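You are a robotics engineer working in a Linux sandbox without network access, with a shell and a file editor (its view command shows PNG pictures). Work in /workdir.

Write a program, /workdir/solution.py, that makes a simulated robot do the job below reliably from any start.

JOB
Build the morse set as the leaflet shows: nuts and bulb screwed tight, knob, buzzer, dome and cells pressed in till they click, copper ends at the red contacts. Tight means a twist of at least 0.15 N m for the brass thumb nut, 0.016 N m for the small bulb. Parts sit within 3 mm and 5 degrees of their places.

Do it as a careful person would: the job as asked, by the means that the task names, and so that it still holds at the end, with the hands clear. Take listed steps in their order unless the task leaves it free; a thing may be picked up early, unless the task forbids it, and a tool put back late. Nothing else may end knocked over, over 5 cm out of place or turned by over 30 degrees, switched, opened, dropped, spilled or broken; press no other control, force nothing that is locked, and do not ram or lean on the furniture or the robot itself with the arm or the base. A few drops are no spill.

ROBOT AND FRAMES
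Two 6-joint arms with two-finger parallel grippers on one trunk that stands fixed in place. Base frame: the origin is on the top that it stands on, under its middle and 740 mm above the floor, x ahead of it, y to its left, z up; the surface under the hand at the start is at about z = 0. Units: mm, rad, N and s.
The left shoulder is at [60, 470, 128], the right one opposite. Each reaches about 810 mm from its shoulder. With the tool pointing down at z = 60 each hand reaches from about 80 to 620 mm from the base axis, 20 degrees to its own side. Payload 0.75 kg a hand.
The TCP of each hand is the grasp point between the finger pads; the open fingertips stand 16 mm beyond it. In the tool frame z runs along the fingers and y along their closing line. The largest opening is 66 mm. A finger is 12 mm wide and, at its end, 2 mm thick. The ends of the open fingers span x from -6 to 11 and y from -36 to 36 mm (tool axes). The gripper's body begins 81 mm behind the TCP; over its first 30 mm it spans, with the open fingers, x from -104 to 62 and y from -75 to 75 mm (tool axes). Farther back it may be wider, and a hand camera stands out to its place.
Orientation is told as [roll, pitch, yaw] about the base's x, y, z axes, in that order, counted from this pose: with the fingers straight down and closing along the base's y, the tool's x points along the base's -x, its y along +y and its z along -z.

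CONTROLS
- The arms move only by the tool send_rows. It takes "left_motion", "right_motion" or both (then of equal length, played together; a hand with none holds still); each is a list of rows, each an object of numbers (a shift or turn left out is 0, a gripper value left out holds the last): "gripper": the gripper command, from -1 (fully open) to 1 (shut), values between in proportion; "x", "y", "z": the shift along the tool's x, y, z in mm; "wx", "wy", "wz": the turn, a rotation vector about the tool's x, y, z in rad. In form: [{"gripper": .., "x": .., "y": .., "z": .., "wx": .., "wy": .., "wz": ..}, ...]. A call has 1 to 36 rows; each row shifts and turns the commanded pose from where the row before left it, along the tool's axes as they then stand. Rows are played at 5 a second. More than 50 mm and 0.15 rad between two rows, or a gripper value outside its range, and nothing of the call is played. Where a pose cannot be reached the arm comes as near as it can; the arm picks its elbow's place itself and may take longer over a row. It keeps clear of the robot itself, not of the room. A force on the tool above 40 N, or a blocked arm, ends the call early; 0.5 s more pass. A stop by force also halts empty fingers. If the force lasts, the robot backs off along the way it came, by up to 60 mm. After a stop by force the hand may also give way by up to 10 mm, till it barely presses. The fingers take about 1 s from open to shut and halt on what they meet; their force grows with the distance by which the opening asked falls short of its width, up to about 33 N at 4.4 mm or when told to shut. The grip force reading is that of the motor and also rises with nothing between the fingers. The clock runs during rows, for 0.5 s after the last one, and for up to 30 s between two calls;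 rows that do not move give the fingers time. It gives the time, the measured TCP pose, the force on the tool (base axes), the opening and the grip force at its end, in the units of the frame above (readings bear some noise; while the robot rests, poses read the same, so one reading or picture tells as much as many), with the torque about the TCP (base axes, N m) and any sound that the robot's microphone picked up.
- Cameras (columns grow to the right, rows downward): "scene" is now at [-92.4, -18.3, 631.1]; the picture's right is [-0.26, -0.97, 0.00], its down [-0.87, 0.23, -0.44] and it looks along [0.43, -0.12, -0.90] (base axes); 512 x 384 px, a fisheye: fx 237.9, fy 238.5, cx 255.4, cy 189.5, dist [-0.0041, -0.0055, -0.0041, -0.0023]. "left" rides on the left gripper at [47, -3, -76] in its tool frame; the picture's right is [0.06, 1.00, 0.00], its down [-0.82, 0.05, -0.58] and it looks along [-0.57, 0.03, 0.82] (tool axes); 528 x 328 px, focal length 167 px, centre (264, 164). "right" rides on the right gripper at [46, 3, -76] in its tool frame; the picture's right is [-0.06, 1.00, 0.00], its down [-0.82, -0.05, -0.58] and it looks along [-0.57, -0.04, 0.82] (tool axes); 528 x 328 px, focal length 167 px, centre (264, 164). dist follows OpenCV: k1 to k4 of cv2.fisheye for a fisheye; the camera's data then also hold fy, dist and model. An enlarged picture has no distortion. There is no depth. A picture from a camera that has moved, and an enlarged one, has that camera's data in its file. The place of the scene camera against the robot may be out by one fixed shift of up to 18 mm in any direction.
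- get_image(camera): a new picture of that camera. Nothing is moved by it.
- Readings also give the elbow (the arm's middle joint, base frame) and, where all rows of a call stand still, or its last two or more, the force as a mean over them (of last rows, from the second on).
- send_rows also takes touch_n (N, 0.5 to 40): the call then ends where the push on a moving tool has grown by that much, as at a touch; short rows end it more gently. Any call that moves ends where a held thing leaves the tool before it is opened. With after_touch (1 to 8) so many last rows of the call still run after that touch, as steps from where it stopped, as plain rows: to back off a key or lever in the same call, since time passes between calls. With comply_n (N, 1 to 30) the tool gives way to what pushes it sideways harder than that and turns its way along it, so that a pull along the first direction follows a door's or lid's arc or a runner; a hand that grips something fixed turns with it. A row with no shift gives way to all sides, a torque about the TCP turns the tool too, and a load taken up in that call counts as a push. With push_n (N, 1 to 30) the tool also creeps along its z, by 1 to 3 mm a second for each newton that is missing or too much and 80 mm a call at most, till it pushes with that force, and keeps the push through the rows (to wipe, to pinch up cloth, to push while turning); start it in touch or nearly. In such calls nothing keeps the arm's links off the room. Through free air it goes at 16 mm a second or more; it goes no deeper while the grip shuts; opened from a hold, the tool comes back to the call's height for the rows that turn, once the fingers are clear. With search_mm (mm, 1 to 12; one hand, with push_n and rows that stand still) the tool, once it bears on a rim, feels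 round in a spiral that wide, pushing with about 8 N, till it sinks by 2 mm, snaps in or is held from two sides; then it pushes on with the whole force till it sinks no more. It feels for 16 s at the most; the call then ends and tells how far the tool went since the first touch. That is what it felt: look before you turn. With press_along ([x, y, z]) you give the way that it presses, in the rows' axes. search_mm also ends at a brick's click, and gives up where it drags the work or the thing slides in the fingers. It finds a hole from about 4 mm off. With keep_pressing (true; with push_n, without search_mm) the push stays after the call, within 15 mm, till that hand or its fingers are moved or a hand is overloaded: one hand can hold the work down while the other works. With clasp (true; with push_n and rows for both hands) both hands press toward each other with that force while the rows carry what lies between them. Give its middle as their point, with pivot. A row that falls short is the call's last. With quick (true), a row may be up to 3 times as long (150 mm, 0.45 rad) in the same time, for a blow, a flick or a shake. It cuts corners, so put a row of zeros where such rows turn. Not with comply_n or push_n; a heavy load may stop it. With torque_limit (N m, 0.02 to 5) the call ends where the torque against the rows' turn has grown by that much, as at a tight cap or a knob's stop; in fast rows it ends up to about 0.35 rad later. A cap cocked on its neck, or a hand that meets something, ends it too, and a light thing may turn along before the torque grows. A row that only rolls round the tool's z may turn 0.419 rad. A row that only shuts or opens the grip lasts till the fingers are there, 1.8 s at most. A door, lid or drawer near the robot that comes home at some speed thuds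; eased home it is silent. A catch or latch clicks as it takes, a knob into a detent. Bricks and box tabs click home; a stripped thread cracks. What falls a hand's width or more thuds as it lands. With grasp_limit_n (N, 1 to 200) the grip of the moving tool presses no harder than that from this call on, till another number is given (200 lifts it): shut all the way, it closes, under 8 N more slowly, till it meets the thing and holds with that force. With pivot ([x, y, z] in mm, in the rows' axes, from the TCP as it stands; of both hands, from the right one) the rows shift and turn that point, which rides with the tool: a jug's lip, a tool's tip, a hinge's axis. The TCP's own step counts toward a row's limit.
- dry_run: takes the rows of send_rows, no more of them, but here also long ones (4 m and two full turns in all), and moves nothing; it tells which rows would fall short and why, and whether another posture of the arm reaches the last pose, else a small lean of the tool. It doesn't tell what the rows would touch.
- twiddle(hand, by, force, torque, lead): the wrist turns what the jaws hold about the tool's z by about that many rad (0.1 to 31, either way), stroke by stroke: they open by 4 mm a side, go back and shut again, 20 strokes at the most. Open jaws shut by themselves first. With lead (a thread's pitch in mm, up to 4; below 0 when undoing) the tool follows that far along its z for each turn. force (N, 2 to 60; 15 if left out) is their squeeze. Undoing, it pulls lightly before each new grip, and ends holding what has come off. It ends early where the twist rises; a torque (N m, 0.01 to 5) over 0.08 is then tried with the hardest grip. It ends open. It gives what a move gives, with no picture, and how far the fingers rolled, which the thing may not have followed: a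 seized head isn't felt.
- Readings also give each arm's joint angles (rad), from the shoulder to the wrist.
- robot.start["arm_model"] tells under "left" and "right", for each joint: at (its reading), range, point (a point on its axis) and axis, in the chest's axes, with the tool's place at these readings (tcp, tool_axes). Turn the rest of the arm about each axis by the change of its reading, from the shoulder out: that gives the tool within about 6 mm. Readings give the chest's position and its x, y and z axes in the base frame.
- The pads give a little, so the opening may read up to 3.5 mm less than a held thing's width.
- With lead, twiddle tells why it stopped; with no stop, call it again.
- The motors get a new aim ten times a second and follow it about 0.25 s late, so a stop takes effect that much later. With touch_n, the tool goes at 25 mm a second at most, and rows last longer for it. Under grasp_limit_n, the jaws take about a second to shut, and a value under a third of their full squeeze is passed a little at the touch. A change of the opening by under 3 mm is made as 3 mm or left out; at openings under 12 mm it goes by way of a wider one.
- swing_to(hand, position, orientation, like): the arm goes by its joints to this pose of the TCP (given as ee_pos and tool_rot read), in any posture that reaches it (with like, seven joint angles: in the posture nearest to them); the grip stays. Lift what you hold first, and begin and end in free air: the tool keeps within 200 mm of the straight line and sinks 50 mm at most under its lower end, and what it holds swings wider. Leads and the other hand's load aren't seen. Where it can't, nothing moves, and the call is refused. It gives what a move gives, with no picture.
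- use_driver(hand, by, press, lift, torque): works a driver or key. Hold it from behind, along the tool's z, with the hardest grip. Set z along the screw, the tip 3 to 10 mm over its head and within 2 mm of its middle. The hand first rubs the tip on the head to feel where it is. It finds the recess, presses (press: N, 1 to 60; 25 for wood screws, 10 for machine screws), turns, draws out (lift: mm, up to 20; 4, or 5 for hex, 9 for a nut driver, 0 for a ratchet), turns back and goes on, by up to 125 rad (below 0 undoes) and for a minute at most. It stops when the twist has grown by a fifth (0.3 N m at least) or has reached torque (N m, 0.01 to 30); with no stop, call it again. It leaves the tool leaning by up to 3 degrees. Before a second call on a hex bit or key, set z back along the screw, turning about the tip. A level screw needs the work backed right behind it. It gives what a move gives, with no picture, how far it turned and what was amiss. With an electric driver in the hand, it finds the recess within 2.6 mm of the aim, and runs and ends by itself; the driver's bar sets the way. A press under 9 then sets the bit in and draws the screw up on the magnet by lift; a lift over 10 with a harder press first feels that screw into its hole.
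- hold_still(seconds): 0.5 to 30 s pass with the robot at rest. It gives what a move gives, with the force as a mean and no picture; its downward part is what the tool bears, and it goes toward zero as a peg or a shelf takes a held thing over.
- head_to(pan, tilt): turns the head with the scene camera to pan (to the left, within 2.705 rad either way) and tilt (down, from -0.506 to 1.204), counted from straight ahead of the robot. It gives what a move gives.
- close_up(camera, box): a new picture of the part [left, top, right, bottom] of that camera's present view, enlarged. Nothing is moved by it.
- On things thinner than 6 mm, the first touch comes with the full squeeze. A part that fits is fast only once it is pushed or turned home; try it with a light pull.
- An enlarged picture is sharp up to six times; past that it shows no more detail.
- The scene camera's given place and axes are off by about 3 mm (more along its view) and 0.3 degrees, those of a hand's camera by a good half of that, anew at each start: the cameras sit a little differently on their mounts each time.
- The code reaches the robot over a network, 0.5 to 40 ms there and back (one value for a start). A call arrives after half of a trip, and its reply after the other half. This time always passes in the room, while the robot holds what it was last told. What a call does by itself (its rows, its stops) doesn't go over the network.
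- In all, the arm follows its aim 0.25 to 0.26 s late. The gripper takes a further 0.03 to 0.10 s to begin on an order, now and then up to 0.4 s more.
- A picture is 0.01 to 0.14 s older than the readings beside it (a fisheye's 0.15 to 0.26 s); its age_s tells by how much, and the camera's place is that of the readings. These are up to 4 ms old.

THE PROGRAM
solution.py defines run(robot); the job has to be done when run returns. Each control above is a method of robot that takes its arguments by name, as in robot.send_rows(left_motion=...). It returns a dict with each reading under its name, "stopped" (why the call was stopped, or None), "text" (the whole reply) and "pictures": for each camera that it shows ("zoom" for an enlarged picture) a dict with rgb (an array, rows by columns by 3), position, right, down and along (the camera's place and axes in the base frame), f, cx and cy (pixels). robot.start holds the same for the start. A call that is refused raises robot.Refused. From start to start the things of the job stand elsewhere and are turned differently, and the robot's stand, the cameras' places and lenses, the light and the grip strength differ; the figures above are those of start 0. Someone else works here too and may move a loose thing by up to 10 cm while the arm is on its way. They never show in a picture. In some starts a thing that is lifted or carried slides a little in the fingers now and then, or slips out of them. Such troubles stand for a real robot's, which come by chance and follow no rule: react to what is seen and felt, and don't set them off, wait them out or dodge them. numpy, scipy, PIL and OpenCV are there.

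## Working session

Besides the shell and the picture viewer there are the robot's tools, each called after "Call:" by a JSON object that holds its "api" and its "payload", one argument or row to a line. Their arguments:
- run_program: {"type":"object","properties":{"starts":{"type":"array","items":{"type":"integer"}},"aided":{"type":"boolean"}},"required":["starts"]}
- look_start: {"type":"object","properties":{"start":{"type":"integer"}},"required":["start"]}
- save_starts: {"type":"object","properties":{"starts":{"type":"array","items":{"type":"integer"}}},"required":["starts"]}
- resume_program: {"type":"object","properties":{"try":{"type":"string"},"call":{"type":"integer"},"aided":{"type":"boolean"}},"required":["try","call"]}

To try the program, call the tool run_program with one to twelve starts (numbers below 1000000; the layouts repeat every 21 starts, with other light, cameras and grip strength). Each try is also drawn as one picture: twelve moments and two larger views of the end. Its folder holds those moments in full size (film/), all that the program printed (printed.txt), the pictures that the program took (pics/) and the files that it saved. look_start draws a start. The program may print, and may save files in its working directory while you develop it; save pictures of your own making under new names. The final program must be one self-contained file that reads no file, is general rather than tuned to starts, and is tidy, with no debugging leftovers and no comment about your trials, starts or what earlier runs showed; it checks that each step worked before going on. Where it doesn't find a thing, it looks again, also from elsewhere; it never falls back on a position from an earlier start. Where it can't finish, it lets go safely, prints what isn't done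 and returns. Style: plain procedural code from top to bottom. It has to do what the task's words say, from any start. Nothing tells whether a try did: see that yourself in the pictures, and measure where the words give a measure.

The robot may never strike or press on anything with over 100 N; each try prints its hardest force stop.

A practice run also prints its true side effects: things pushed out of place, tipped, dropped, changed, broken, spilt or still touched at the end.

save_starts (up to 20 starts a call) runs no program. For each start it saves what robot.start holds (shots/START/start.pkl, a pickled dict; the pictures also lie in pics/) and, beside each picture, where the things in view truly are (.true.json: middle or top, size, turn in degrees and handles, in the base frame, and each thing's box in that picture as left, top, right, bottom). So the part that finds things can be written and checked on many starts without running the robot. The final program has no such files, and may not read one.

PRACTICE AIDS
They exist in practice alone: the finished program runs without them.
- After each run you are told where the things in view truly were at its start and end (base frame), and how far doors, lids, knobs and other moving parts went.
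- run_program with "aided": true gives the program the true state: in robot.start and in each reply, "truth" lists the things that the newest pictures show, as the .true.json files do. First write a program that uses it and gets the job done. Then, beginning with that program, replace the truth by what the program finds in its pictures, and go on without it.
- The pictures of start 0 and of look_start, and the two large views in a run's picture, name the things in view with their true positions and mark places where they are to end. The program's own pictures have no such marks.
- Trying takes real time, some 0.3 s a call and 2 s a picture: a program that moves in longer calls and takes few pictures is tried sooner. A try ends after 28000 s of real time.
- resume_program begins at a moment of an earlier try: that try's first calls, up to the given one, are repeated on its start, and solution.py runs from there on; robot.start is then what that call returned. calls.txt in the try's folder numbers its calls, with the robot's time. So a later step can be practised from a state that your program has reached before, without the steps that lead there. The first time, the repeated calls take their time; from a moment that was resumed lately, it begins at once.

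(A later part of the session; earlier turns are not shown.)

```bash
cd /workdir && cat dev/job.py | sed -n 1,300p
```

```text
from plan import *

# ---------------------------------------------------------------- getting ready


def survey(arms, fallen=None, pan=0.0):
    """Finds the board and the loose parts anew, with both arms out of the way; parts of one kind may have fallen."""
    robot, scene = arms[0]['robot'], arms[0]['scene']
    park(arms)
    pictures = scene_pictures(robot, pan)
    for p in pictures: snap('scene', p)  # DEV
    if not find_board(scene, pictures):
        raise Trouble('the board is not in sight')
    wanted = [kind(name) for name in SEATS if name not in scene['fitted']][any(arm['held'] for arm in arms):]
    scene['loose'] = []
    find_parts(scene, pictures, [sort for sort in wanted if sort != fallen], False)
    find_parts(scene, pictures, [sort for sort in wanted if sort == fallen], True)


def calibrate(arm):
    """Learns the arm's errors from views of the board with the hand turned four ways."""
    side, seen = 1 if arm['hand'] == 'left' else -1, 0
    for x, y, z, yaw in ((-40, 0, 20, 0), (-30, 10, 10, -1.4), (-40, 30, 10, 1.2), (20, 20, 2, -2.4)):
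        spot = apply(board_pose(arm['scene']['place']), (x * side, y, safe_height(arm) + z))
        path = route(arm, pointing_down(spot, yaw * side))
        if path is not None:
            follow(arm, path, 66)
            if seen:
                seen += look_at_board(arm, [photograph(arm)], (0.1, 0.05)) is not None
            elif find_mount(arm):
                seen += look_at_board(arm, [photograph(arm)], (0.5, 0.2), 30) is not None
    if seen < 2:
        raise Trouble('the hand does not see the board')
    arm['calibrated'] = True


def take_over(arms, arm):
    park(arms, arm)
    if not arm['calibrated']:
        calibrate(arm)


# ---------------------------------------------------------------- taking a part

SEARCH_SPOTS = [(x, y) for y in (0, 220, -220) for x in (230, 110)] + [(330, 420), (330, -420)]


def go_to_best(arms, spots, opening=66):
    """Takes the hand that gets there best to one of these spots, each a cost and a pose; gives its arm, or None."""
    fingers, around = finger_shape(opening), obstacles(arms[0]['scene'])
    options = [(cost + awkwardness(arm, T, fingers, around, 0, TIGHT), arm, T) for arm in arms for cost, T in spots]
    for cost, arm, T in sorted(options, key=lambda option: option[0]):
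        if cost < np.inf and workable(arms, arm, T, 2):
            take_over(arms, arm)
            travel(arm, T, opening)
            return arm
    return None


def inspect(arms, thing):
    """Looks from two sides at how a part lies that may have fallen; False if it is not there."""
    sort, guess = thing['kind'], thing['pose']
    shape, around = SHAPES[sort], obstacles(arms[0]['scene'], thing)
    size = np.ptp(corners_of(shape, np.eye(4)), axis=0).max()
    views = [(size / 50 * abs(np.cos(turn * (1 + (sort in ROUND)))) + back / 20,
              pointing_down(middle_of(shape, guess) + (-back, 0, 57 + size / 2), heading(guess) + turn))
             for turn in np.arange(8) * np.pi / 4 for back in (0, 40)]
    arm = go_to_best(arms, views)
    if arm is None:
        return False
    pictures = [photograph(arm, corners_of(shape, guess), 38)]
    middle, hand = middle_of(shape, guess), hand_pose(arm)
    if go_to_best([arm], [(-lean, pose(middle, lean * hand[:3, 1]) @ pose(-middle) @ hand) for lean in (0.5, -0.4)]):
        pictures.append(photograph(arm, corners_of(shape, guess), 38))
    merit, T = recognise(pictures, sort, guess, around, 14, 8)
    import pickle; pickle.dump((pictures, sort, guess, around), open('inspect%d.pkl' % CALLS[0], 'wb'))  # DEV
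    note('INSPECT', sort, merit, middle_of(shape, T), np.degrees(attitude(sort, T)), len(pictures))
    for picture in pictures: snap('inspect', picture, [(shape, T)])  # DEV
    middle = middle_of(shape, T)
    if merit < 0.33 or from_above(around, middle[None, :2])[0][0] > middle[2]:
        return False
    if sort == 'strip':
        T = right_way_round(pictures, T)
    else:
        T = max(T, grounded(sort, T, eye_of(pictures[0]), around), key=lambda U: middle_of(shape, U)[2])
    thing['fallen'] = tilt_of(T) > 0.04
    thing['pose'] = T if thing['fallen'] else pose(T[:3, 3], (0, 0, heading(T)))
    return True


def forget(scene, thing):
    scene['loose'] = [other for other in scene['loose'] if other is not thing]


def seek(arms, sort, thoroughly):
    """A loose part of this kind. One that the head has not shown is sought with the hands' cameras."""
    scene = arms[0]['scene']
    for spot in [None] + SEARCH_SPOTS * thoroughly:
        if spot is not None:
            views = [(0, pointing_down((spot[0] - back, spot[1], 190), yaw)) for yaw in (0, -0.8, 0.8) for back in (30, -30)]
            arm = go_to_best(arms, views)
            if arm is not None:
                field = [(spot[0] + x, spot[1] + y, 0) for x in (-60, 60) for y in (-90, 90)]
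                find_parts(scene, [photograph(arm, field, 38)], [sort], True)
        for thing in sorted(scene['loose'], key=lambda t: np.linalg.norm(t['pose'][:2, 3] - scene['place'][:2])):
            if thing['kind'] == sort:
                if not thing['fallen'] or inspect(arms, thing):
                    return thing
                forget(scene, thing)
                scene['missed'].append(thing['pose'])
    raise Trouble('no %s is in sight' % sort)


def draw_out(arms, thing):
    """Draws a flat-topped part away from a wall that leaves the fingers no room; False if that would not help."""
    shift = roomier_place(arms[0]['scene'], thing)
    if not shift.any():
        return False
    shape = SHAPES[thing['kind']]
    top = np.r_[middle_of(shape, thing['pose'])[:2], corners_of(shape, thing['pose'])[:, 2].max()]
    arm = go_to_best(arms, [(0, pointing_down(top + 36 * UP, yaw) @ pose((-4, 0, 0))) for yaw in (0, -1, 1, -2, 2)], 0)
    if arm is None:
        return False
    pressing = raised(hand_pose(arm), top[2] + 10 - hand_pose(arm)[2, 3])
    note('DRAW', shift)
    move(arm, (pressing, 2), (pose(shift) @ pressing, 2), (pose(shift + 30 * UP) @ pressing, 4))
    thing.update(pose=pose(shift) @ thing['pose'], fallen=True)
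    return True


def locate(arm, thing, search):
    """Measures where a loose part lies; tells how far that is from where it was thought to be."""
    sort, guess = thing['kind'], thing['pose']
    askew = thing['fallen'] or tilt_of(hand_pose(arm), -UP) > 0.1
    height, tilt = (2, 2) if askew else (0.5, 0.3)
    spread = level_scatter(SHAPES[sort], guess, (2 + search, 2 + search, height), (tilt, tilt, 2 + search / 6))
    picture = photograph(arm, corners_of(SHAPES[sort], guess), 8 + 1.2 * search)
    T, share = look_at_part(arm, [picture], sort, guess, spread, obstacles(arm['scene'], thing), search)
    if share < 0.34:
        raise Trouble('the %s is not where it was' % sort)
    step = gap(guess, T) * (1, 1, askew, askew and sort not in ('cell', 'strip'), askew, sort not in ROUND)
    thing['pose'] = nudged(guess, step)
    return np.linalg.norm(step[:3])


def holds(arm):
    return abs(arm['width'] - arm['errand']['grip']['width']) < 3


def check_grip(arm):
    if not holds(arm):
        name, arm['held'] = arm['held'][0], None
        raise Trouble('the %s is not in the fingers' % kind(name))


def measure_held(arm, pictures, around, loosely):
    """Measures how the part sits in the fingers, where it may have slid or tilted."""
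    name, held = arm['held']
    tips = pose((3, 0, 16))
    about_tips = carried(inverse(tips) @ held)

    def fit(tilt, mm, degrees, reaches, penalty):
        guess = hand_pose(arm) @ nudged(tips, (0, 0, 0, 0, tilt, 0)) @ inverse(tips) @ held
        spread = about_tips @ scatter(mm, degrees) @ about_tips.T
        T, share = look_at_part(arm, pictures, name, guess, spread, around, 6 * bool(tilt), reaches)
        return share - penalty, T

    fits, slid = [fit(0, (0.5, 0.25, 0.3), (0.3, 0.4, 0.3), (1, 0.6, 0.5), 0)], ((2, 0.3, 2), (0.4, 4, 0.4), (3, 2, 1, 0.6, 0.6))
    if loosely:
        fits.append(fit(0, *slid, 0.03))
        if max(share for share, _ in fits) < 0.57:
            fits += [fit(tilt, *slid, 0.1) for tilt in (-0.45, -0.3, -0.15, 0.15, 0.3, 0.45)]
    share, T = max(fits, key=lambda found: found[0])
    if share < 0.5:
        raise Trouble('the %s does not sit in the fingers as it should' % kind(name))
    arm['held'] = name, inverse(hand_pose(arm)) @ T
    note('  held', arm['held'][1][:3, 3], np.degrees(Rotation.from_matrix(arm['held'][1][:3, :3] @ DOWN).as_euler('xyz')))


def close_on(arm, name, T):
    """Lowers the open fingers around the part that lies at this pose, and shuts them."""
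    grip = arm['errand']['grip']['pose']
    target = T @ grip
    move(arm, (raised(target, 19), 2), (target, 2))
    home_in(arm, target, 1.2, 1.2, 4)
    if np.hypot(*miss(arm, target)) > 3.6:
        raise Trouble('the fingers do not get down around the %s' % kind(name))
    relax(arm)
    held = inverse(hand_pose(arm)) @ T
    set_fingers(arm, 0, grasp_limit_n=PARTS[kind(name)]['squeeze'])
    held[1, 3] = inverse(grip)[1, 3]
    arm['held'] = name, held
    check_grip(arm)


def fetch(arms, name, attempt):
    """Picks up a loose part of this kind; gives the arm that holds it."""
    thing = seek(arms, kind(name), attempt > 0)
    if name == 'spacer' and draw_out(arms, thing):
        thing = seek(arms, name, True)
    for _ in range(4):
        arm, errand = plan_errand(arms, name, thing, attempt)
        take_over(arms, arm)
        travel(arm, raised(thing['pose'] @ errand['grip']['pose'], 55), 66)
        if locate(arm, thing, 25) < 15:
            break
    else:
        raise Trouble('the %s does not stay put' % kind(name))
    move(arm, (raised(thing['pose'] @ errand['grip']['pose'], 22), 10), opening=errand['grip']['open'])
    locate(arm, thing, 3)
    arm['errand'], arm['clicked'] = errand, False
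    arm['scene']['missed'].append(thing['pose'] @ errand['grip']['pose'])
    close_on(arm, name, thing['pose'])
    forget(arm['scene'], thing)
    here = hand_pose(arm)
    move(arm, (raised(here, 18), 2.5), (raised(here, max(30, safe_height(arm, here) - here[2, 3])), 10))
    check_grip(arm)
    arm['scene']['missed'].clear()
    return arm


# ---------------------------------------------------------------- fitting a part


def sight(arm, seat, loosely=False):
    """Measures the board and the held part; gives the seat's pose."""
    check_grip(arm)
    name, held = arm['held']
    shape, scene = SHAPES[kind(name)], arm['scene']
    both = np.r_[corners_of(shape, hand_pose(arm) @ held), corners_of(shape, board_pose(scene['place']) @ seat)]
    pictures = [photograph(arm), photograph(arm, both)]
    board = track_board(arm, pictures)
    measure_held(arm, pictures, [(assembly(scene), board)], loosely)
    note('  off seat', gap(board @ seat, hand_pose(arm) @ arm['held'][1]) * [1, 1, 1, 57.3, 57.3, 57.3])
    return board @ seat


def holding_at(arm, T, height):
    """The hand's pose that has the held part so far above this pose."""
    return raised(T @ inverse(arm['held'][1]), height)


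def sight_pin(arm):
    """Looks past the held knob at the strip, whose holes have some play, and moves the knob's seat onto its pin."""
    scene, errand, seat = arm['scene'], arm['errand'], SEATS['strip']
    pin = board_pose(scene['place']) @ errand['seat']
    travel(arm, holding_at(arm, pin, 25) @ pose((-16, 0, 0)))
    pictures = [photograph(arm), photograph(arm, corners_of(SHAPES['knob'], pin), 14)]
    board = track_board(arm, pictures)
    about_studs = carried(inverse(SEATS['spacer']) @ seat)
    spread = about_studs @ scatter((0.6, 0.6, 0.3), (0.1, 0.2, 1.0)) @ about_studs.T
    around = [(assembly(scene, 'strip'), board), (SHAPES['knob'], hand_pose(arm) @ arm['held'][1])]
    T, share = look_at_part(arm, pictures, 'strip', board @ seat, spread, around)
    if share > 0.55:
        seat = nudged(seat, gap(board @ seat, T) * (1, 1, 0, 0, 0, 1))
        scene['fitted']['strip'] = placed(SHAPES['strip'], seat, 1.0)
        errand['seat'][:2, 3] = (seat @ inverse(SEATS['strip']) @ SEATS['knob'])[:2, 3]
        note('KNOB SEAT', errand['seat'][:3, 3])


def way_in(sort):
    """The steps into the seat, as shifts along the part and heights.

    A cell first lowers its flat end between the walls, using the room beside its nub, and then slides back."""
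    entry, stop = PARTS[sort]['entry'], PARTS[sort]['stop']
    if sort == 'cell':
        return [[(1, entry + 2.5), (1, 12)], [(-0.4, 11.5), (0, stop)]]
    return [[(0, entry + 2.5), (0, max(entry - 6, stop))]] + [[(0, stop)]] * (entry - 6 > stop)


def lower(arm, goal, steps):
    """Lowers the held part step by step; False if something holds it up."""
    for legs in steps:
        targets = [holding_at(arm, goal @ pose((shift, 0, 0)), height) for shift, height in legs]
        move(arm, *[(target, 1.4) for target in targets])
        if miss(arm, targets[-1])[1] > 3.5:
            return False
    return True


def put_on(arm, name):
    """Brings the held part over its seat and lowers it, each try a little farther aside; gives the seat's pose."""
    errand, steps = arm['errand'], way_in(kind(name))
    if name == 'knob':
        sight_pin(arm)
    seat, hover, stop = errand['seat'], steps[0][0][1] + 3.5, steps[-1][-1][1]
    travel(arm, holding_at(arm, board_pose(arm['scene']['place']) @ seat, hover + 7))
    for _ in range(6):
        aside = pose(rotation=(0, 0, 2.4 * errand['misses']))[:3, 0] * min(1.2, 0.15 * errand['misses'])
        goal = pose(aside) @ sight(arm, seat, True)
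        move(arm, (holding_at(arm, goal @ pose((steps[0][0][0], 0, 0)), hover), 1.5))
        goal = pose(aside) @ sight(arm, seat)
        if lower(arm, goal, steps):
            goal = sight(arm, seat, True)
            off = (hand_pose(arm) @ arm['held'][1] - goal)[:3, 3]
            if np.hypot(*off[:2]) < 2 and off[2] < stop + 2.5:
                return goal
        errand['misses'] += 1
        move(arm, (holding_at(arm, goal, hover + 6), 2.5))
    raise Trouble('the %s does not go on' % kind(name))
```

```bash
cd /workdir && cat dev/job.py | sed -n 300,570p
```

```text
    raise Trouble('the %s does not go on' % kind(name))


def let_go(arm, opening):
    relax(arm)
    set_fingers(arm, opening)
    arm['held'] = None
    move(arm, (hand_pose(arm) @ pose((0, 0, -24)), 4))


def set_down(arm, T):
    """Lays the held part down loosely at this pose. A leaning hand is less exact, so it first sights the board."""
    errand, thing = arm['errand'], arm['errand']['thing']
    spot = inverse(board_pose(arm['scene']['place'])) @ T
    travel(arm, holding_at(arm, T, 16))
    if tilt_of(hand_pose(arm), -UP) > 0.3 and np.hypot(*spot[:2, 3]) < 80 and not errand['setbacks']:
        T = sight(arm, spot, True)
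    plainly = lower(arm, T, [[(0, 6)], [(0, 0.8)]]) and errand['usual']
    let_go(arm, errand['grip']['open'])
    thing.update(relayed=abs(tilt_of(T) - tilt_of(thing['pose'])) < 0.25, fallen=not plainly, pose=T)
    arm['scene']['loose'].append(thing)
    arm['errand'] = None


def press_home(arm, goal):
    name, target = arm['held'][0], holding_at(arm, goal, 0)
    for force in (5, 10, 16, 22, 28):
        if not arm['clicked']:
            press(arm, target, force)
    if not arm['clicked']:
        arm['held'] = None
        raise Trouble('the %s does not click in' % kind(name))


def look_at_fitted(arm, name, seat, height):
    """The seat's pose, and the step from it to the part (None if unseen), which should stand so high above it."""
    shape, scene = SHAPES[kind(name)], arm['scene']
    above = raised(seat, height)
    pictures = [photograph(arm), photograph(arm, corners_of(shape, board_pose(scene['place']) @ above), 14)]
    board = track_board(arm, pictures, [(shape, above)])
    T, share = look_at_part(arm, pictures, name, board @ above, scatter((1.5, 1.5, 2), 1.5), [(assembly(scene), board)])
    note('  fitted', gap(board @ seat, T) * [1, 1, 1, 57.3, 57.3, 57.3])
    return board @ seat, gap(board @ seat, T) if share > 0.55 else None


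# ---------------------------------------------------------------- screwing a part down


def stroke_range(arm):
    """The yaws between which the hand can roll here, from counterclockwise to clockwise."""
    yaw, limits = yaw_of(hand_pose(arm)), []
    for way in (1, -1):
        for limit in way * np.arange(2.4, -1, -0.4):
            path = [arm['joints'] + arm['spin'] * angle for angle in np.linspace(0, yaw - limit, 8)]
            if abs(path[-1][5]) < 2.9 and dry_run(arm, path):
                limits.append(limit)
                break
    if len(limits) < 2 or limits[0] - limits[1] < 0.7:
        raise Trouble('the hand has no room to turn')
    note('strokes', yaw, limits)
    return limits


def regrip(arm, name, height, yaw, aside):
    """Opens, rolls back, looks, and brings the open fingers around the part again; gives its axis and its height."""
    part = PARTS[kind(name)]
    relax(arm)
    roll(arm, yaw_of(hand_pose(arm)) - yaw, 0.4, part['width'] + 11)
    settle_aim(arm)
    goal, off = look_at_fitted(arm, name, SEATS[name], max(0, height - 0.5))
    if off is None:
        raise Trouble('the %s is not in its place' % kind(name))
    home_in(arm, pointing_down(goal[:3, 3] + (part['tips'] - 0.5) * UP, yaw) @ pose((-aside, 0, -16)), 0.9, 1.3)
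    return goal[:3, 3], off[2]


def stroke(arm, angle, rate, axis, home):
    """Shuts the fingers and turns; a little off the axis, which works against the creeping of the light board."""
    free = roll(arm, angle, rate, 0, axis + np.clip((home - axis) / 6, -0.6, 0.6), torque_limit=0.11)
    note('  stroke', 'twist', twist(arm), free, arm['scene']['place'])
    return free


def tighten(arm, axis, enough):
    """Turns the nut in small steps until the wrist feels enough twist; gives the most that it felt."""
    set_fingers(arm, 0)
    press(arm, hand_pose(arm), 6)
    most = 0
    for _ in range(8):
        if most < enough:
            roll(arm, 0.08, 0.1, about=axis)
            most = max(most, twist(arm))
            note('    twist', twist(arm), arm['width'], arm['reading'][arm['hand'] + '_moment'], arm['reading'][arm['hand'] + '_grip_force'])
    return most


def screw_nut(arm, name, height, first, last, home):
    """Runs the nut down until it resists, then tightens it. Where the fingers keep slipping, less margin has to do."""
    enough = NUT_TWIST + 0.06
    for _ in range(int(70 / (first - last)) + 2):
        axis, height = regrip(arm, name, height, first, 1)
        if stroke(arm, first - last, 0.25 if height > 2.5 else 0.13, axis, home) and twist(arm) < 0.17:
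            continue
        axis, height = regrip(arm, name, height, min(first, last + 2), 3.5)
        felt = tighten(arm, axis, enough) if height < 2.5 else 0
        if felt >= enough:
            return
        if felt > NUT_TWIST:
            enough = max(enough - 0.02, NUT_TWIST)
    raise Trouble('the nut does not get tight')


def screw_bulb(arm, name, height, first, last, home):
    """Turns the bulb with a light grip until it is down and the fingers slide on the glass."""
    heights, stiff = [height], False
    for _ in range(int(40 / (first - last)) + 3):
        axis, height = regrip(arm, name, heights[-1], first, 1.5)
        earlier = heights[max(0, len(heights) - int(np.ceil(3 / (first - last))))]
        if stiff and height < 2.8 and earlier - height < 0.35:
            return
        heights.append(height)
        stiff = not stroke(arm, first - last, 0.25, axis, home) or twist(arm) > BULB_TWIST
    raise Trouble('the bulb does not get tight')


def screw_home(arm, goal):
    name, held = arm['held']
    height = (hand_pose(arm) @ held - goal)[2, 3]
    first, last = stroke_range(arm)
    if height > 3:
        press(arm, holding_at(arm, goal, min(height, PARTS[kind(name)]['stop'])), 2)
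        roll(arm, yaw_of(hand_pose(arm)) - last, 0.2, about=goal[:3, 3])
    arm['held'] = None
    (screw_bulb if name == 'bulb' else screw_nut)(arm, name, height, first, last, goal[:3, 3])


# ---------------------------------------------------------------- the job

ATTEMPTS = 8


def retake(arm, name):
    """Takes hold of a part again that was left on its seat; gives the seat's pose, or None if it is not there."""
    errand, stop = arm['errand'], PARTS[kind(name)]['stop']
    above = raised(board_pose(arm['scene']['place']) @ errand['seat'] @ errand['grip']['pose'], stop + 22)
    travel(arm, above, errand['grip']['open'])
    for height in (0, stop):
        goal, off = look_at_fitted(arm, name, errand['seat'], height)
        if off is not None and np.hypot(*off[:2]) < 2.5 and np.abs(off[3:]).max() < 0.07:
            close_on(arm, name, goal @ pose(off[:3]))
            return goal
    arm['errand'] = None
    return None


def leave_standing(arms, arm, name):
    """Lets go of a part on its seat, for a hand to take it again from straight above."""
    thing = {'kind': kind(name), 'pose': hand_pose(arm) @ arm['held'][1]}
    let_go(arm, arm['errand']['grip']['open'])
    arm['errand'] = None
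    arm, errand = plan_errand(arms, name, thing, 0)
    take_over(arms, arm)
    arm['errand'] = errand


def bring(arms, name, attempt):
    """Gets the part onto its seat, by way of a waiting place if need be; gives the arm that holds it, and the seat."""
    for _ in range(7):
        arm = next((arm for arm in arms if arm['errand']), None) or fetch(arms, name, attempt)
        if arm['held'] and not arm['errand']['direct']:
            set_down(arm, board_pose(arm['scene']['place']) @ arm['errand']['seat'])
            continue
        goal = put_on(arm, name) if arm['held'] else retake(arm, name)
        if goal is not None:
            if PARTS[kind(name)]['fix'] != 'screw' or tilt_of(hand_pose(arm), -UP) < 0.12:
                return arm, goal
            leave_standing(arms, arm, name)
    raise Trouble('no hand can bring the %s to its place' % kind(name))


def fit_part(arms, name, attempt):
    part, scene = PARTS[kind(name)], arms[0]['scene']
    arm, goal = bring(arms, name, attempt)
    if part['fix'] == 'press':
        press_home(arm, goal)
    if part['fix'] == 'screw':
        screw_home(arm, goal)
    let_go(arm, part['open'])
    seat = arm['errand']['seat']
    _, off = look_at_fitted(arm, name, seat, 0)
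    if off is None or np.hypot(*off[:2]) > 2.9 or abs(off[2]) > 4.5 or np.abs(off[3:]).max() > 0.08:
        raise Trouble('the %s does not sit right' % kind(name))
    scene['fitted'][name], arm['errand'] = placed(SHAPES[kind(name)], seat, 0.4), None
    scene['loose'] = [t for t in scene['loose'] if np.linalg.norm((t['pose'] - goal)[:2, 3]) > 15]


def back_off(arms, patience):
    """Frees the hands after a trouble. A held part stays in the fingers, unless it has had too many setbacks."""
    for arm in arms:
        after_stop(arm)
        if arm['held'] and holds(arm):
            arm['errand']['setbacks'] += 1
            if arm['errand']['setbacks'] > patience:
                set_down(arm, arm['errand']['thing']['pose'])
            continue
        arm['held'] = None
        if arm['errand'] and not arm['errand']['direct']:
            arm['errand'] = None
        if hand_pose(arm)[2, 3] < safe_height(arm):
            let_go(arm, min(66, arm['width'] + 14))


def run(robot):
    scene = {'place': np.array([170.0, 0, -np.pi / 2]), 'leaflet': pose((400, 0, 0)), 'trays': [], 'loose': [],
             'fitted': {}, 'missed': []}
    arms = [new_arm(robot, hand, scene) for hand in HANDS]
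    build(arms)


def build(arms):
    scene = arms[0]['scene']
    for name in SEATS:
        if name in scene['fitted']: continue  # DEV
        dump(arms, name)  # DEV
        for attempt in range(ATTEMPTS):
            try:
                if attempt:
                    back_off(arms, 2)
                    survey(arms, kind(name), 0.2 * (attempt % 3 - 1))
                elif not scene['loose']:
                    survey(arms)
                fit_part(arms, name, attempt)
                break
            except (Trouble, arms[0]['robot'].Refused, np.linalg.LinAlgError) as trouble:
                print('%s: %s' % (name, trouble))
                note('TROUBLE', name, trouble, 'call', CALLS[0])
        else:
            break
    finish(arms)


def finish(arms):
    """Lets go, takes the hands away, and tells what is left to do."""
    try:
        back_off(arms, 0)
        park(arms)
    except Trouble as trouble:
        print('The hands are not parked: %s' % trouble)
    left = [name for name in SEATS if name not in arms[0]['scene']['fitted']]
    print('Not done: ' + ', '.join(left) if left else 'The morse set is built.')


# DEV
def dump(arms, tag):
    import pickle
    pickle.dump([{k: v for k, v in a.items() if k not in ('robot', 'reading')} | {'calls': CALLS[0]} for a in arms], open(tag.replace(' ', '') + '.pkl', 'wb'))
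    note('STEP', tag, 'call', CALLS[0], 'time', arms[0]['reading']['time'], arms[1]['reading']['time'])
def load(robot, path):
    import pickle
    arms = pickle.load(open(path, 'rb'))
    for a in arms: a['robot'] = robot; a['reading'] = {'time': 0}; a.setdefault('errand', None)
    CALLS[0] = arms[0].get('calls', 88)
    sc = arms[0]['scene']
    sc['trays'] = [(KEY_TRAY if len(t) == len(KEY_TRAY) else LAMP_TRAY, T) for t, T in sc['trays']]
    sc.setdefault('missed', [])
    for t in sc['loose']: t.setdefault('fallen', False)
    return arms
# END
```

```bash
cd /workdir && cat dev/arm.py
```

```text
from shapes import *

# ---------------------------------------------------------------- the arms

HANDS = ('left', 'right')
JOINTS = [0, 1, 3, 4, 5, 6]
DOWN = np.diag([-1.0, 1.0, -1.0])
UP = np.array([0, 0, 1.0])
# How far each joint's command must run ahead of the joint while it turns backward, and forward (rad),
# and what the arm's weight adds to that as the shoulder leans out.
LEAD = np.array([[-2.3, -22.6, -15.1, -3.3, -3.8, -2.4], [2.3, -2.2, 0.1, 2.5, 2.7, 2.4]]) / 1000
SAG = np.array([[0, -21.4, 0, 0, 0, 0], [0, -8.7, 0, 0, 0, 0]]) / 1000
STIFFNESS = np.array([300, 300, 280, 30, 30, 8.2])  # N m for each radian that a command runs ahead

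# How unsure things are at first: the joints' offsets, the step to the fingers, and the board's place.
DOUBT = np.r_[0.015, 0.012, 0.012, 0.04, 0.025, 0.02, [0.6] * 3, [0.004] * 3, 2, 2, 0.01]


class Trouble(Exception):
    """A step went wrong in a way that the step itself cannot mend."""


def read_pose(reading, hand):
    turn = Rotation.from_euler('xyz', reading[hand + '_tool_rot']).as_matrix()
    return pose(reading[hand + '_ee_pos'], turn @ DOWN)


def raised(T, height):
    return pose(height * UP) @ T


def tilt_of(T, upright=UP):
    """How far the pose's z leans from this direction."""
    return np.arccos(np.clip(T[:3, 2] @ upright, -1, 1))


def forward(arm, joints):
    """The tool's pose at these joint angles, and its step (in its own axes) for each radian of each joint."""
    T, axes, points = np.eye(4), [], []
    turns = Rotation.from_rotvec(arm['axes'] * (joints - arm['at'])[:, None]).as_matrix()
    for axis, point, turn in zip(arm['axes'], arm['points'], turns):
        axes.append(T[:3, :3] @ axis)
        points.append(apply(T, point))
        T = T @ pose(point - turn @ point, turn)
    T = T @ arm['tool']
    return T, np.column_stack([np.cross(axes, T[:3, 3] - np.array(points)) @ T[:3, :3], axes @ T[:3, :3]]).T


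def solve_joints(arm, target, joints):
    for _ in range(40):
        T, J = forward(arm, joints)
        step = np.linalg.solve(J, gap(T, target))
        joints = joints + step / max(1, np.abs(step).max() / 0.3)
        if np.abs(step).max() < 1e-5:
            break
    return joints


def new_arm(robot, hand, scene):
    """The arm's model. Its errors are six joint offsets and a small step from the tool to the fingers."""
    start = robot.start
    model = start['arm_model'][hand]
    chest = pose(start['chest position'], np.transpose(start['chest axes']))
    arm = {'robot': robot, 'hand': hand, 'scene': scene,
           'at': np.take(model['at'], JOINTS), 'range': np.take(model['range'], JOINTS, 0),
           'points': apply(chest, np.take(model['point'], JOINTS, 0)),
           'axes': unit(np.take(model['axis'], JOINTS, 0) @ chest[:3, :3].T),
           'tool': chest @ pose(model['tcp'], Rotation.from_matrix(np.transpose(model['tool_axes'])).as_matrix()),
           'errors': np.zeros(12), 'doubt': np.diag(DOUBT ** 2), 'calibrated': False,
           'held': None, 'errand': None, 'clicked': False}
    arm['spin'] = np.sign(arm['axes'][5] @ arm['tool'][:3, 2]) * np.eye(6)[5]  # the joints' step for a clockwise radian
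    arm['lens'] = start['pictures'][hand]
    arm['read mount'] = arm['mount'] = inverse(arm['tool']) @ camera_pose(arm['lens'])
    take_reading(arm, start)
    after_stop(arm)
    return arm


def take_reading(arm, reading):
    hand = arm['hand']
    arm['joints'] = solve_joints(arm, read_pose(reading, hand), np.take(reading[hand + '_joint angles'], JOINTS))
    arm['width'], arm['force'] = reading[hand + '_width'], np.array(reading[hand + '_wrist_force'])
    arm['reading'] = reading


def hand_pose(arm, joints=None, errors=None):
    """Where the fingers truly are."""
    joints = arm['joints'] if joints is None else joints
    errors = arm['errors'] if errors is None else errors
    return nudged(forward(arm, joints + errors[:6])[0], errors[6:12])


def joints_for(arm, target, near=None):
    """The joint readings that put the fingers at the target, with the elbow up."""
    if near is None:
        bearings = [np.arctan2(*(T[:3, 3] - arm['points'][0])[1::-1]) for T in (arm['tool'], target)]
        near = np.array([arm['at'][0] + arm['axes'][0, 2] * (bearings[1] - bearings[0]), 0.3, 1.4, 0, 1.4, 0])
        T, J = forward(arm, near)
        near[5] = gap(T, target)[5] * J[5, 5]
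    joints = solve_joints(arm, target @ inverse(nudged(np.eye(4), arm['errors'][6:])), near) - arm['errors'][:6]
    joints[5] = (joints[5] + np.pi) % (2 * np.pi) - np.pi
    return joints


def within_reach(arm, target, joints, margin=0.0):
    """Whether these joint angles are allowed and do put the fingers at the target."""
    return (np.abs(gap(hand_pose(arm, joints), target)).max() < 0.05 and joints[2] > 0.1 + 4 * margin
            and (joints > arm['range'][:, 0] + margin).all() and (joints < arm['range'][:, 1] - margin).all())


def aim_for(joints, side=0):
    """The command that keeps the joints here; side is 1 for a joint that turns forward, -1 backward, 0 at rest."""
    low, high = LEAD + SAG * np.sin(joints[1])
    return joints + (high + low + side * (high - low)) / 2


def command(arm, control, **arguments):
    reading = getattr(arm['robot'], control)(**arguments)
    take_reading(arm, reading)
    heard = reading['text'].partition('heard:')[2].partition('\n')[0]
    arm['clicked'] |= 'snap' in heard or 'click' in heard
    trace(arm, control, arguments, reading)
    return reading


def settle_aim(arm):
    """Makes the commanded pose known, and such that the arm rests without pushing; False if that is refused."""
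    aim = aim_for(arm['joints'])
    T = forward(arm, aim)[0]
    position, turn = T[:3, 3].round(1), Rotation.from_matrix(T[:3, :3] @ DOWN).as_euler('xyz').round(3)
    try:
        command(arm, 'swing_to', hand=arm['hand'], position=position.tolist(), orientation=turn.tolist(),
                like=np.insert(aim, 2, 0).tolist())
    except arm['robot'].Refused as refusal:
        note('REFUSED', refusal)
        return False
    arm['aim'], arm['sent'] = aim, pose(position, Rotation.from_euler('xyz', turn).as_matrix() @ DOWN)
    return True


def after_stop(arm):
    if not settle_aim(arm):
        arm['aim'], arm['sent'] = arm['joints'], forward(arm, arm['joints'])[0]


def as_row(step):
    return dict(zip(('x', 'y', 'z', 'wx', 'wy', 'wz'), np.asarray(step).tolist()))


def jaws(opening):
    return {'gripper': float(np.clip(1 - opening / 33, -1, 1))}


def send(arm, rows, **options):
    """Plays the rows. Only a stop on torque is expected; it makes the answer False."""
    for first in range(0, len(rows), 36):
        reading = command(arm, 'send_rows', **{arm['hand'] + '_motion': rows[first:first + 36]}, **options)
        if reading['stopped'] or 'out of reach' in reading['text']:
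            after_stop(arm)
            if 'torque' in str(reading['stopped']) and 'torque_limit' in options:
                return False
            raise Trouble(reading['stopped'] or 'the arm could not get there')
    return True


def play(arm, aims, opening=None):
    """Sends the commanded joint angles through these values, one row for each."""
    rows, sent = [], arm['sent']
    for joints in aims:
        target = forward(arm, joints)[0]
        way = gap(sent, target)
        for left in range(int(max(np.linalg.norm(way[:3]) / 45, np.linalg.norm(way[3:]) / 0.14)) + 1, 0, -1):
            way = gap(sent, target) / left
            way = np.r_[way[:3].round(1), way[3:].round(3)]
            rows.append(as_row(way))
            sent = nudged(sent, way)
    if opening is not None:
        rows[0].update(jaws(opening))
    arm['aim'], arm['sent'] = aims[-1], sent
    send(arm, rows)


def joint_path(arm, start, target, stride):
    """Joint angles along a straight line to the target, stride mm apart but closer at both ends."""
    goal = joints_for(arm, target)
    if not within_reach(arm, target, goal):
        raise Trouble('that is out of reach')
    origin = hand_pose(arm, start)[:3, 3]
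    length = max(np.linalg.norm(target[:3, 3] - origin), 250 * np.abs(goal - start)[3:].max())
    count = int(length / stride) + 1
    speeds = np.minimum(1, (np.minimum(np.arange(count + 6), np.arange(count + 6)[::-1]) + 1) ** 1.5 * 2.5 / stride)
    if stride <= 2.5:
        speeds = np.ones(count)
    path = []
    for part in np.cumsum(speeds) / speeds.sum():
        between = start + part * (goal - start)
        T = hand_pose(arm, between)
        T[:3, 3] = origin + part * (target[:3, 3] - origin)
        path.append(joints_for(arm, T, between))
    return path


def follow(arm, path, opening=None):
    """Takes the joints along the path, each commanded as far ahead as its friction needs."""
    path, aims = np.array([arm['joints'], *path]), []
    side = np.clip((arm['aim'] - aim_for(path[0])) / (aim_for(path[0], 1) - aim_for(path[0])), -1, 1)
    for joints, step in zip(path, [*np.diff(path, axis=0), np.zeros(6)]):
        side = np.clip(side + step / 0.0012, -1, 1)
        aims.append(aim_for(joints, side))
    play(arm, aims + [aims[-1], aim_for(path[-1])], opening)
    print(HANDS.index(arm['hand']), 1, len(path), int(arm['held'] is not None), *path[-1], *np.clip(path[-1] - path[max(0, len(path) - 5)], -0.005, 0.005), *side, *(aims[-1] - path[-1]), *(aim_for(path[-1]) - path[-1]), *(arm['joints'] - path[-1]), file=open('leads.txt', 'a'))  # DEV


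def path_through(arm, start, legs):
    """Joint angles along straight legs, each a pose of the fingers and the length of a row."""
    path = [start]
    for target, stride in legs:
        path += joint_path(arm, path[-1], target, stride)
    return path[1:]


def move(arm, *legs, opening=None):
    follow(arm, path_through(arm, arm['joints'], legs), opening)


def miss(arm, target):
    """How far the hand is beside the target, and how far above it."""
    error = hand_pose(arm)[:3, 3] - target[:3, 3]
    note('  error', error)
    return np.hypot(*error[:2]), error[2]


def home_in(arm, target, across, upright, tries=3):
    """Corrects the hand's place until it is so near the target (mm), or the tries are used up."""
    for _ in range(tries):
        beside, above = miss(arm, target)
        if beside < across and abs(above) < upright:
            break
        move(arm, (target, 1.5))


def press(arm, target, force):
    """Presses straight down at the target with about this force, without tilting the hand."""
    joints = joints_for(arm, target, arm['joints'])
    T, J = forward(arm, joints)
    torques = J[:3].T @ (T[:3, :3].T @ UP) * -force / 1000
    side = np.clip(3 * torques / np.abs(torques).max(), -1, 1)
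    aim = aim_for(joints, side) + torques / STIFFNESS
    play(arm, [arm['aim'] + (aim - arm['aim']) * part for part in (0.25, 0.5, 0.75, 1, 1)])


def relax(arm):
    play(arm, [aim_for(arm['joints'])] * 2)


def set_fingers(arm, opening, **options):
    send(arm, [jaws(opening), {'x': 0}, {'x': 0}], **options)


def roll(arm, angle, rate, opening=None, about=None, **options):
    """Sets the fingers, then rolls the hand clockwise, about its own axis or a point; False if it stopped on torque."""
    count = int(abs(angle) / rate) + 1
    step, pivot = round(angle / count, 3), np.zeros(3)
    if about is not None:
        pivot[:2] = apply(inverse(hand_pose(arm)), about)[:2].round(1)
        options['pivot'] = pivot.tolist()
    arm['sent'] = arm['sent'] @ pose(pivot, (0, 0, step * count)) @ pose(-pivot)
    arm['aim'] = solve_joints(arm, arm['sent'], arm['aim'] + arm['spin'] * angle)
    fingers = [] if opening is None else [jaws(opening)]
    return send(arm, fingers + [{'wz': step}] * count, **options)


def twist(arm):
    """The clockwise torque of the last joint's motor (N m)."""
    return STIFFNESS[5] * arm['spin'] @ (arm['aim'] - arm['joints'])


def pointing_down(position, yaw=0.0, pitch=0.0):
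    """A hand's pose, turned by yaw about the vertical and then by pitch about its closing line."""
    return pose(position, Rotation.from_euler('ZY', (yaw, pitch)).as_matrix() @ DOWN)


# DEV
LOG = []
def note(*a):
    if not LOG: LOG.append(open('log.txt', 'w'))
    print(*[np.round(x, 2).tolist() if isinstance(x, np.ndarray) else round(x, 3) if isinstance(x, float) else x for x in a], file=LOG[0], flush=True)
CALLS = [0]
def trace(arm, control, arguments, reading):
    CALLS[0] += 1
    keys = [l for l in reading['text'].split('\n') if not l.startswith(('time', 'left_', 'right_', 'chest', 'head', 'left joints', 'right joints'))]
    n = len(arguments.get(arm['hand'] + '_motion', []))
    note('   #%d' % CALLS[0], arm['hand'][0], control, n, {k: v for k, v in arguments.items() if 'motion' not in k and k not in ('hand', 'like', 'position', 'orientation')} or '', 't', reading['time'], hand_pose(arm)[:3, 3], 'w', arm['width'], 'F', arm['force'], *keys)
# END
```

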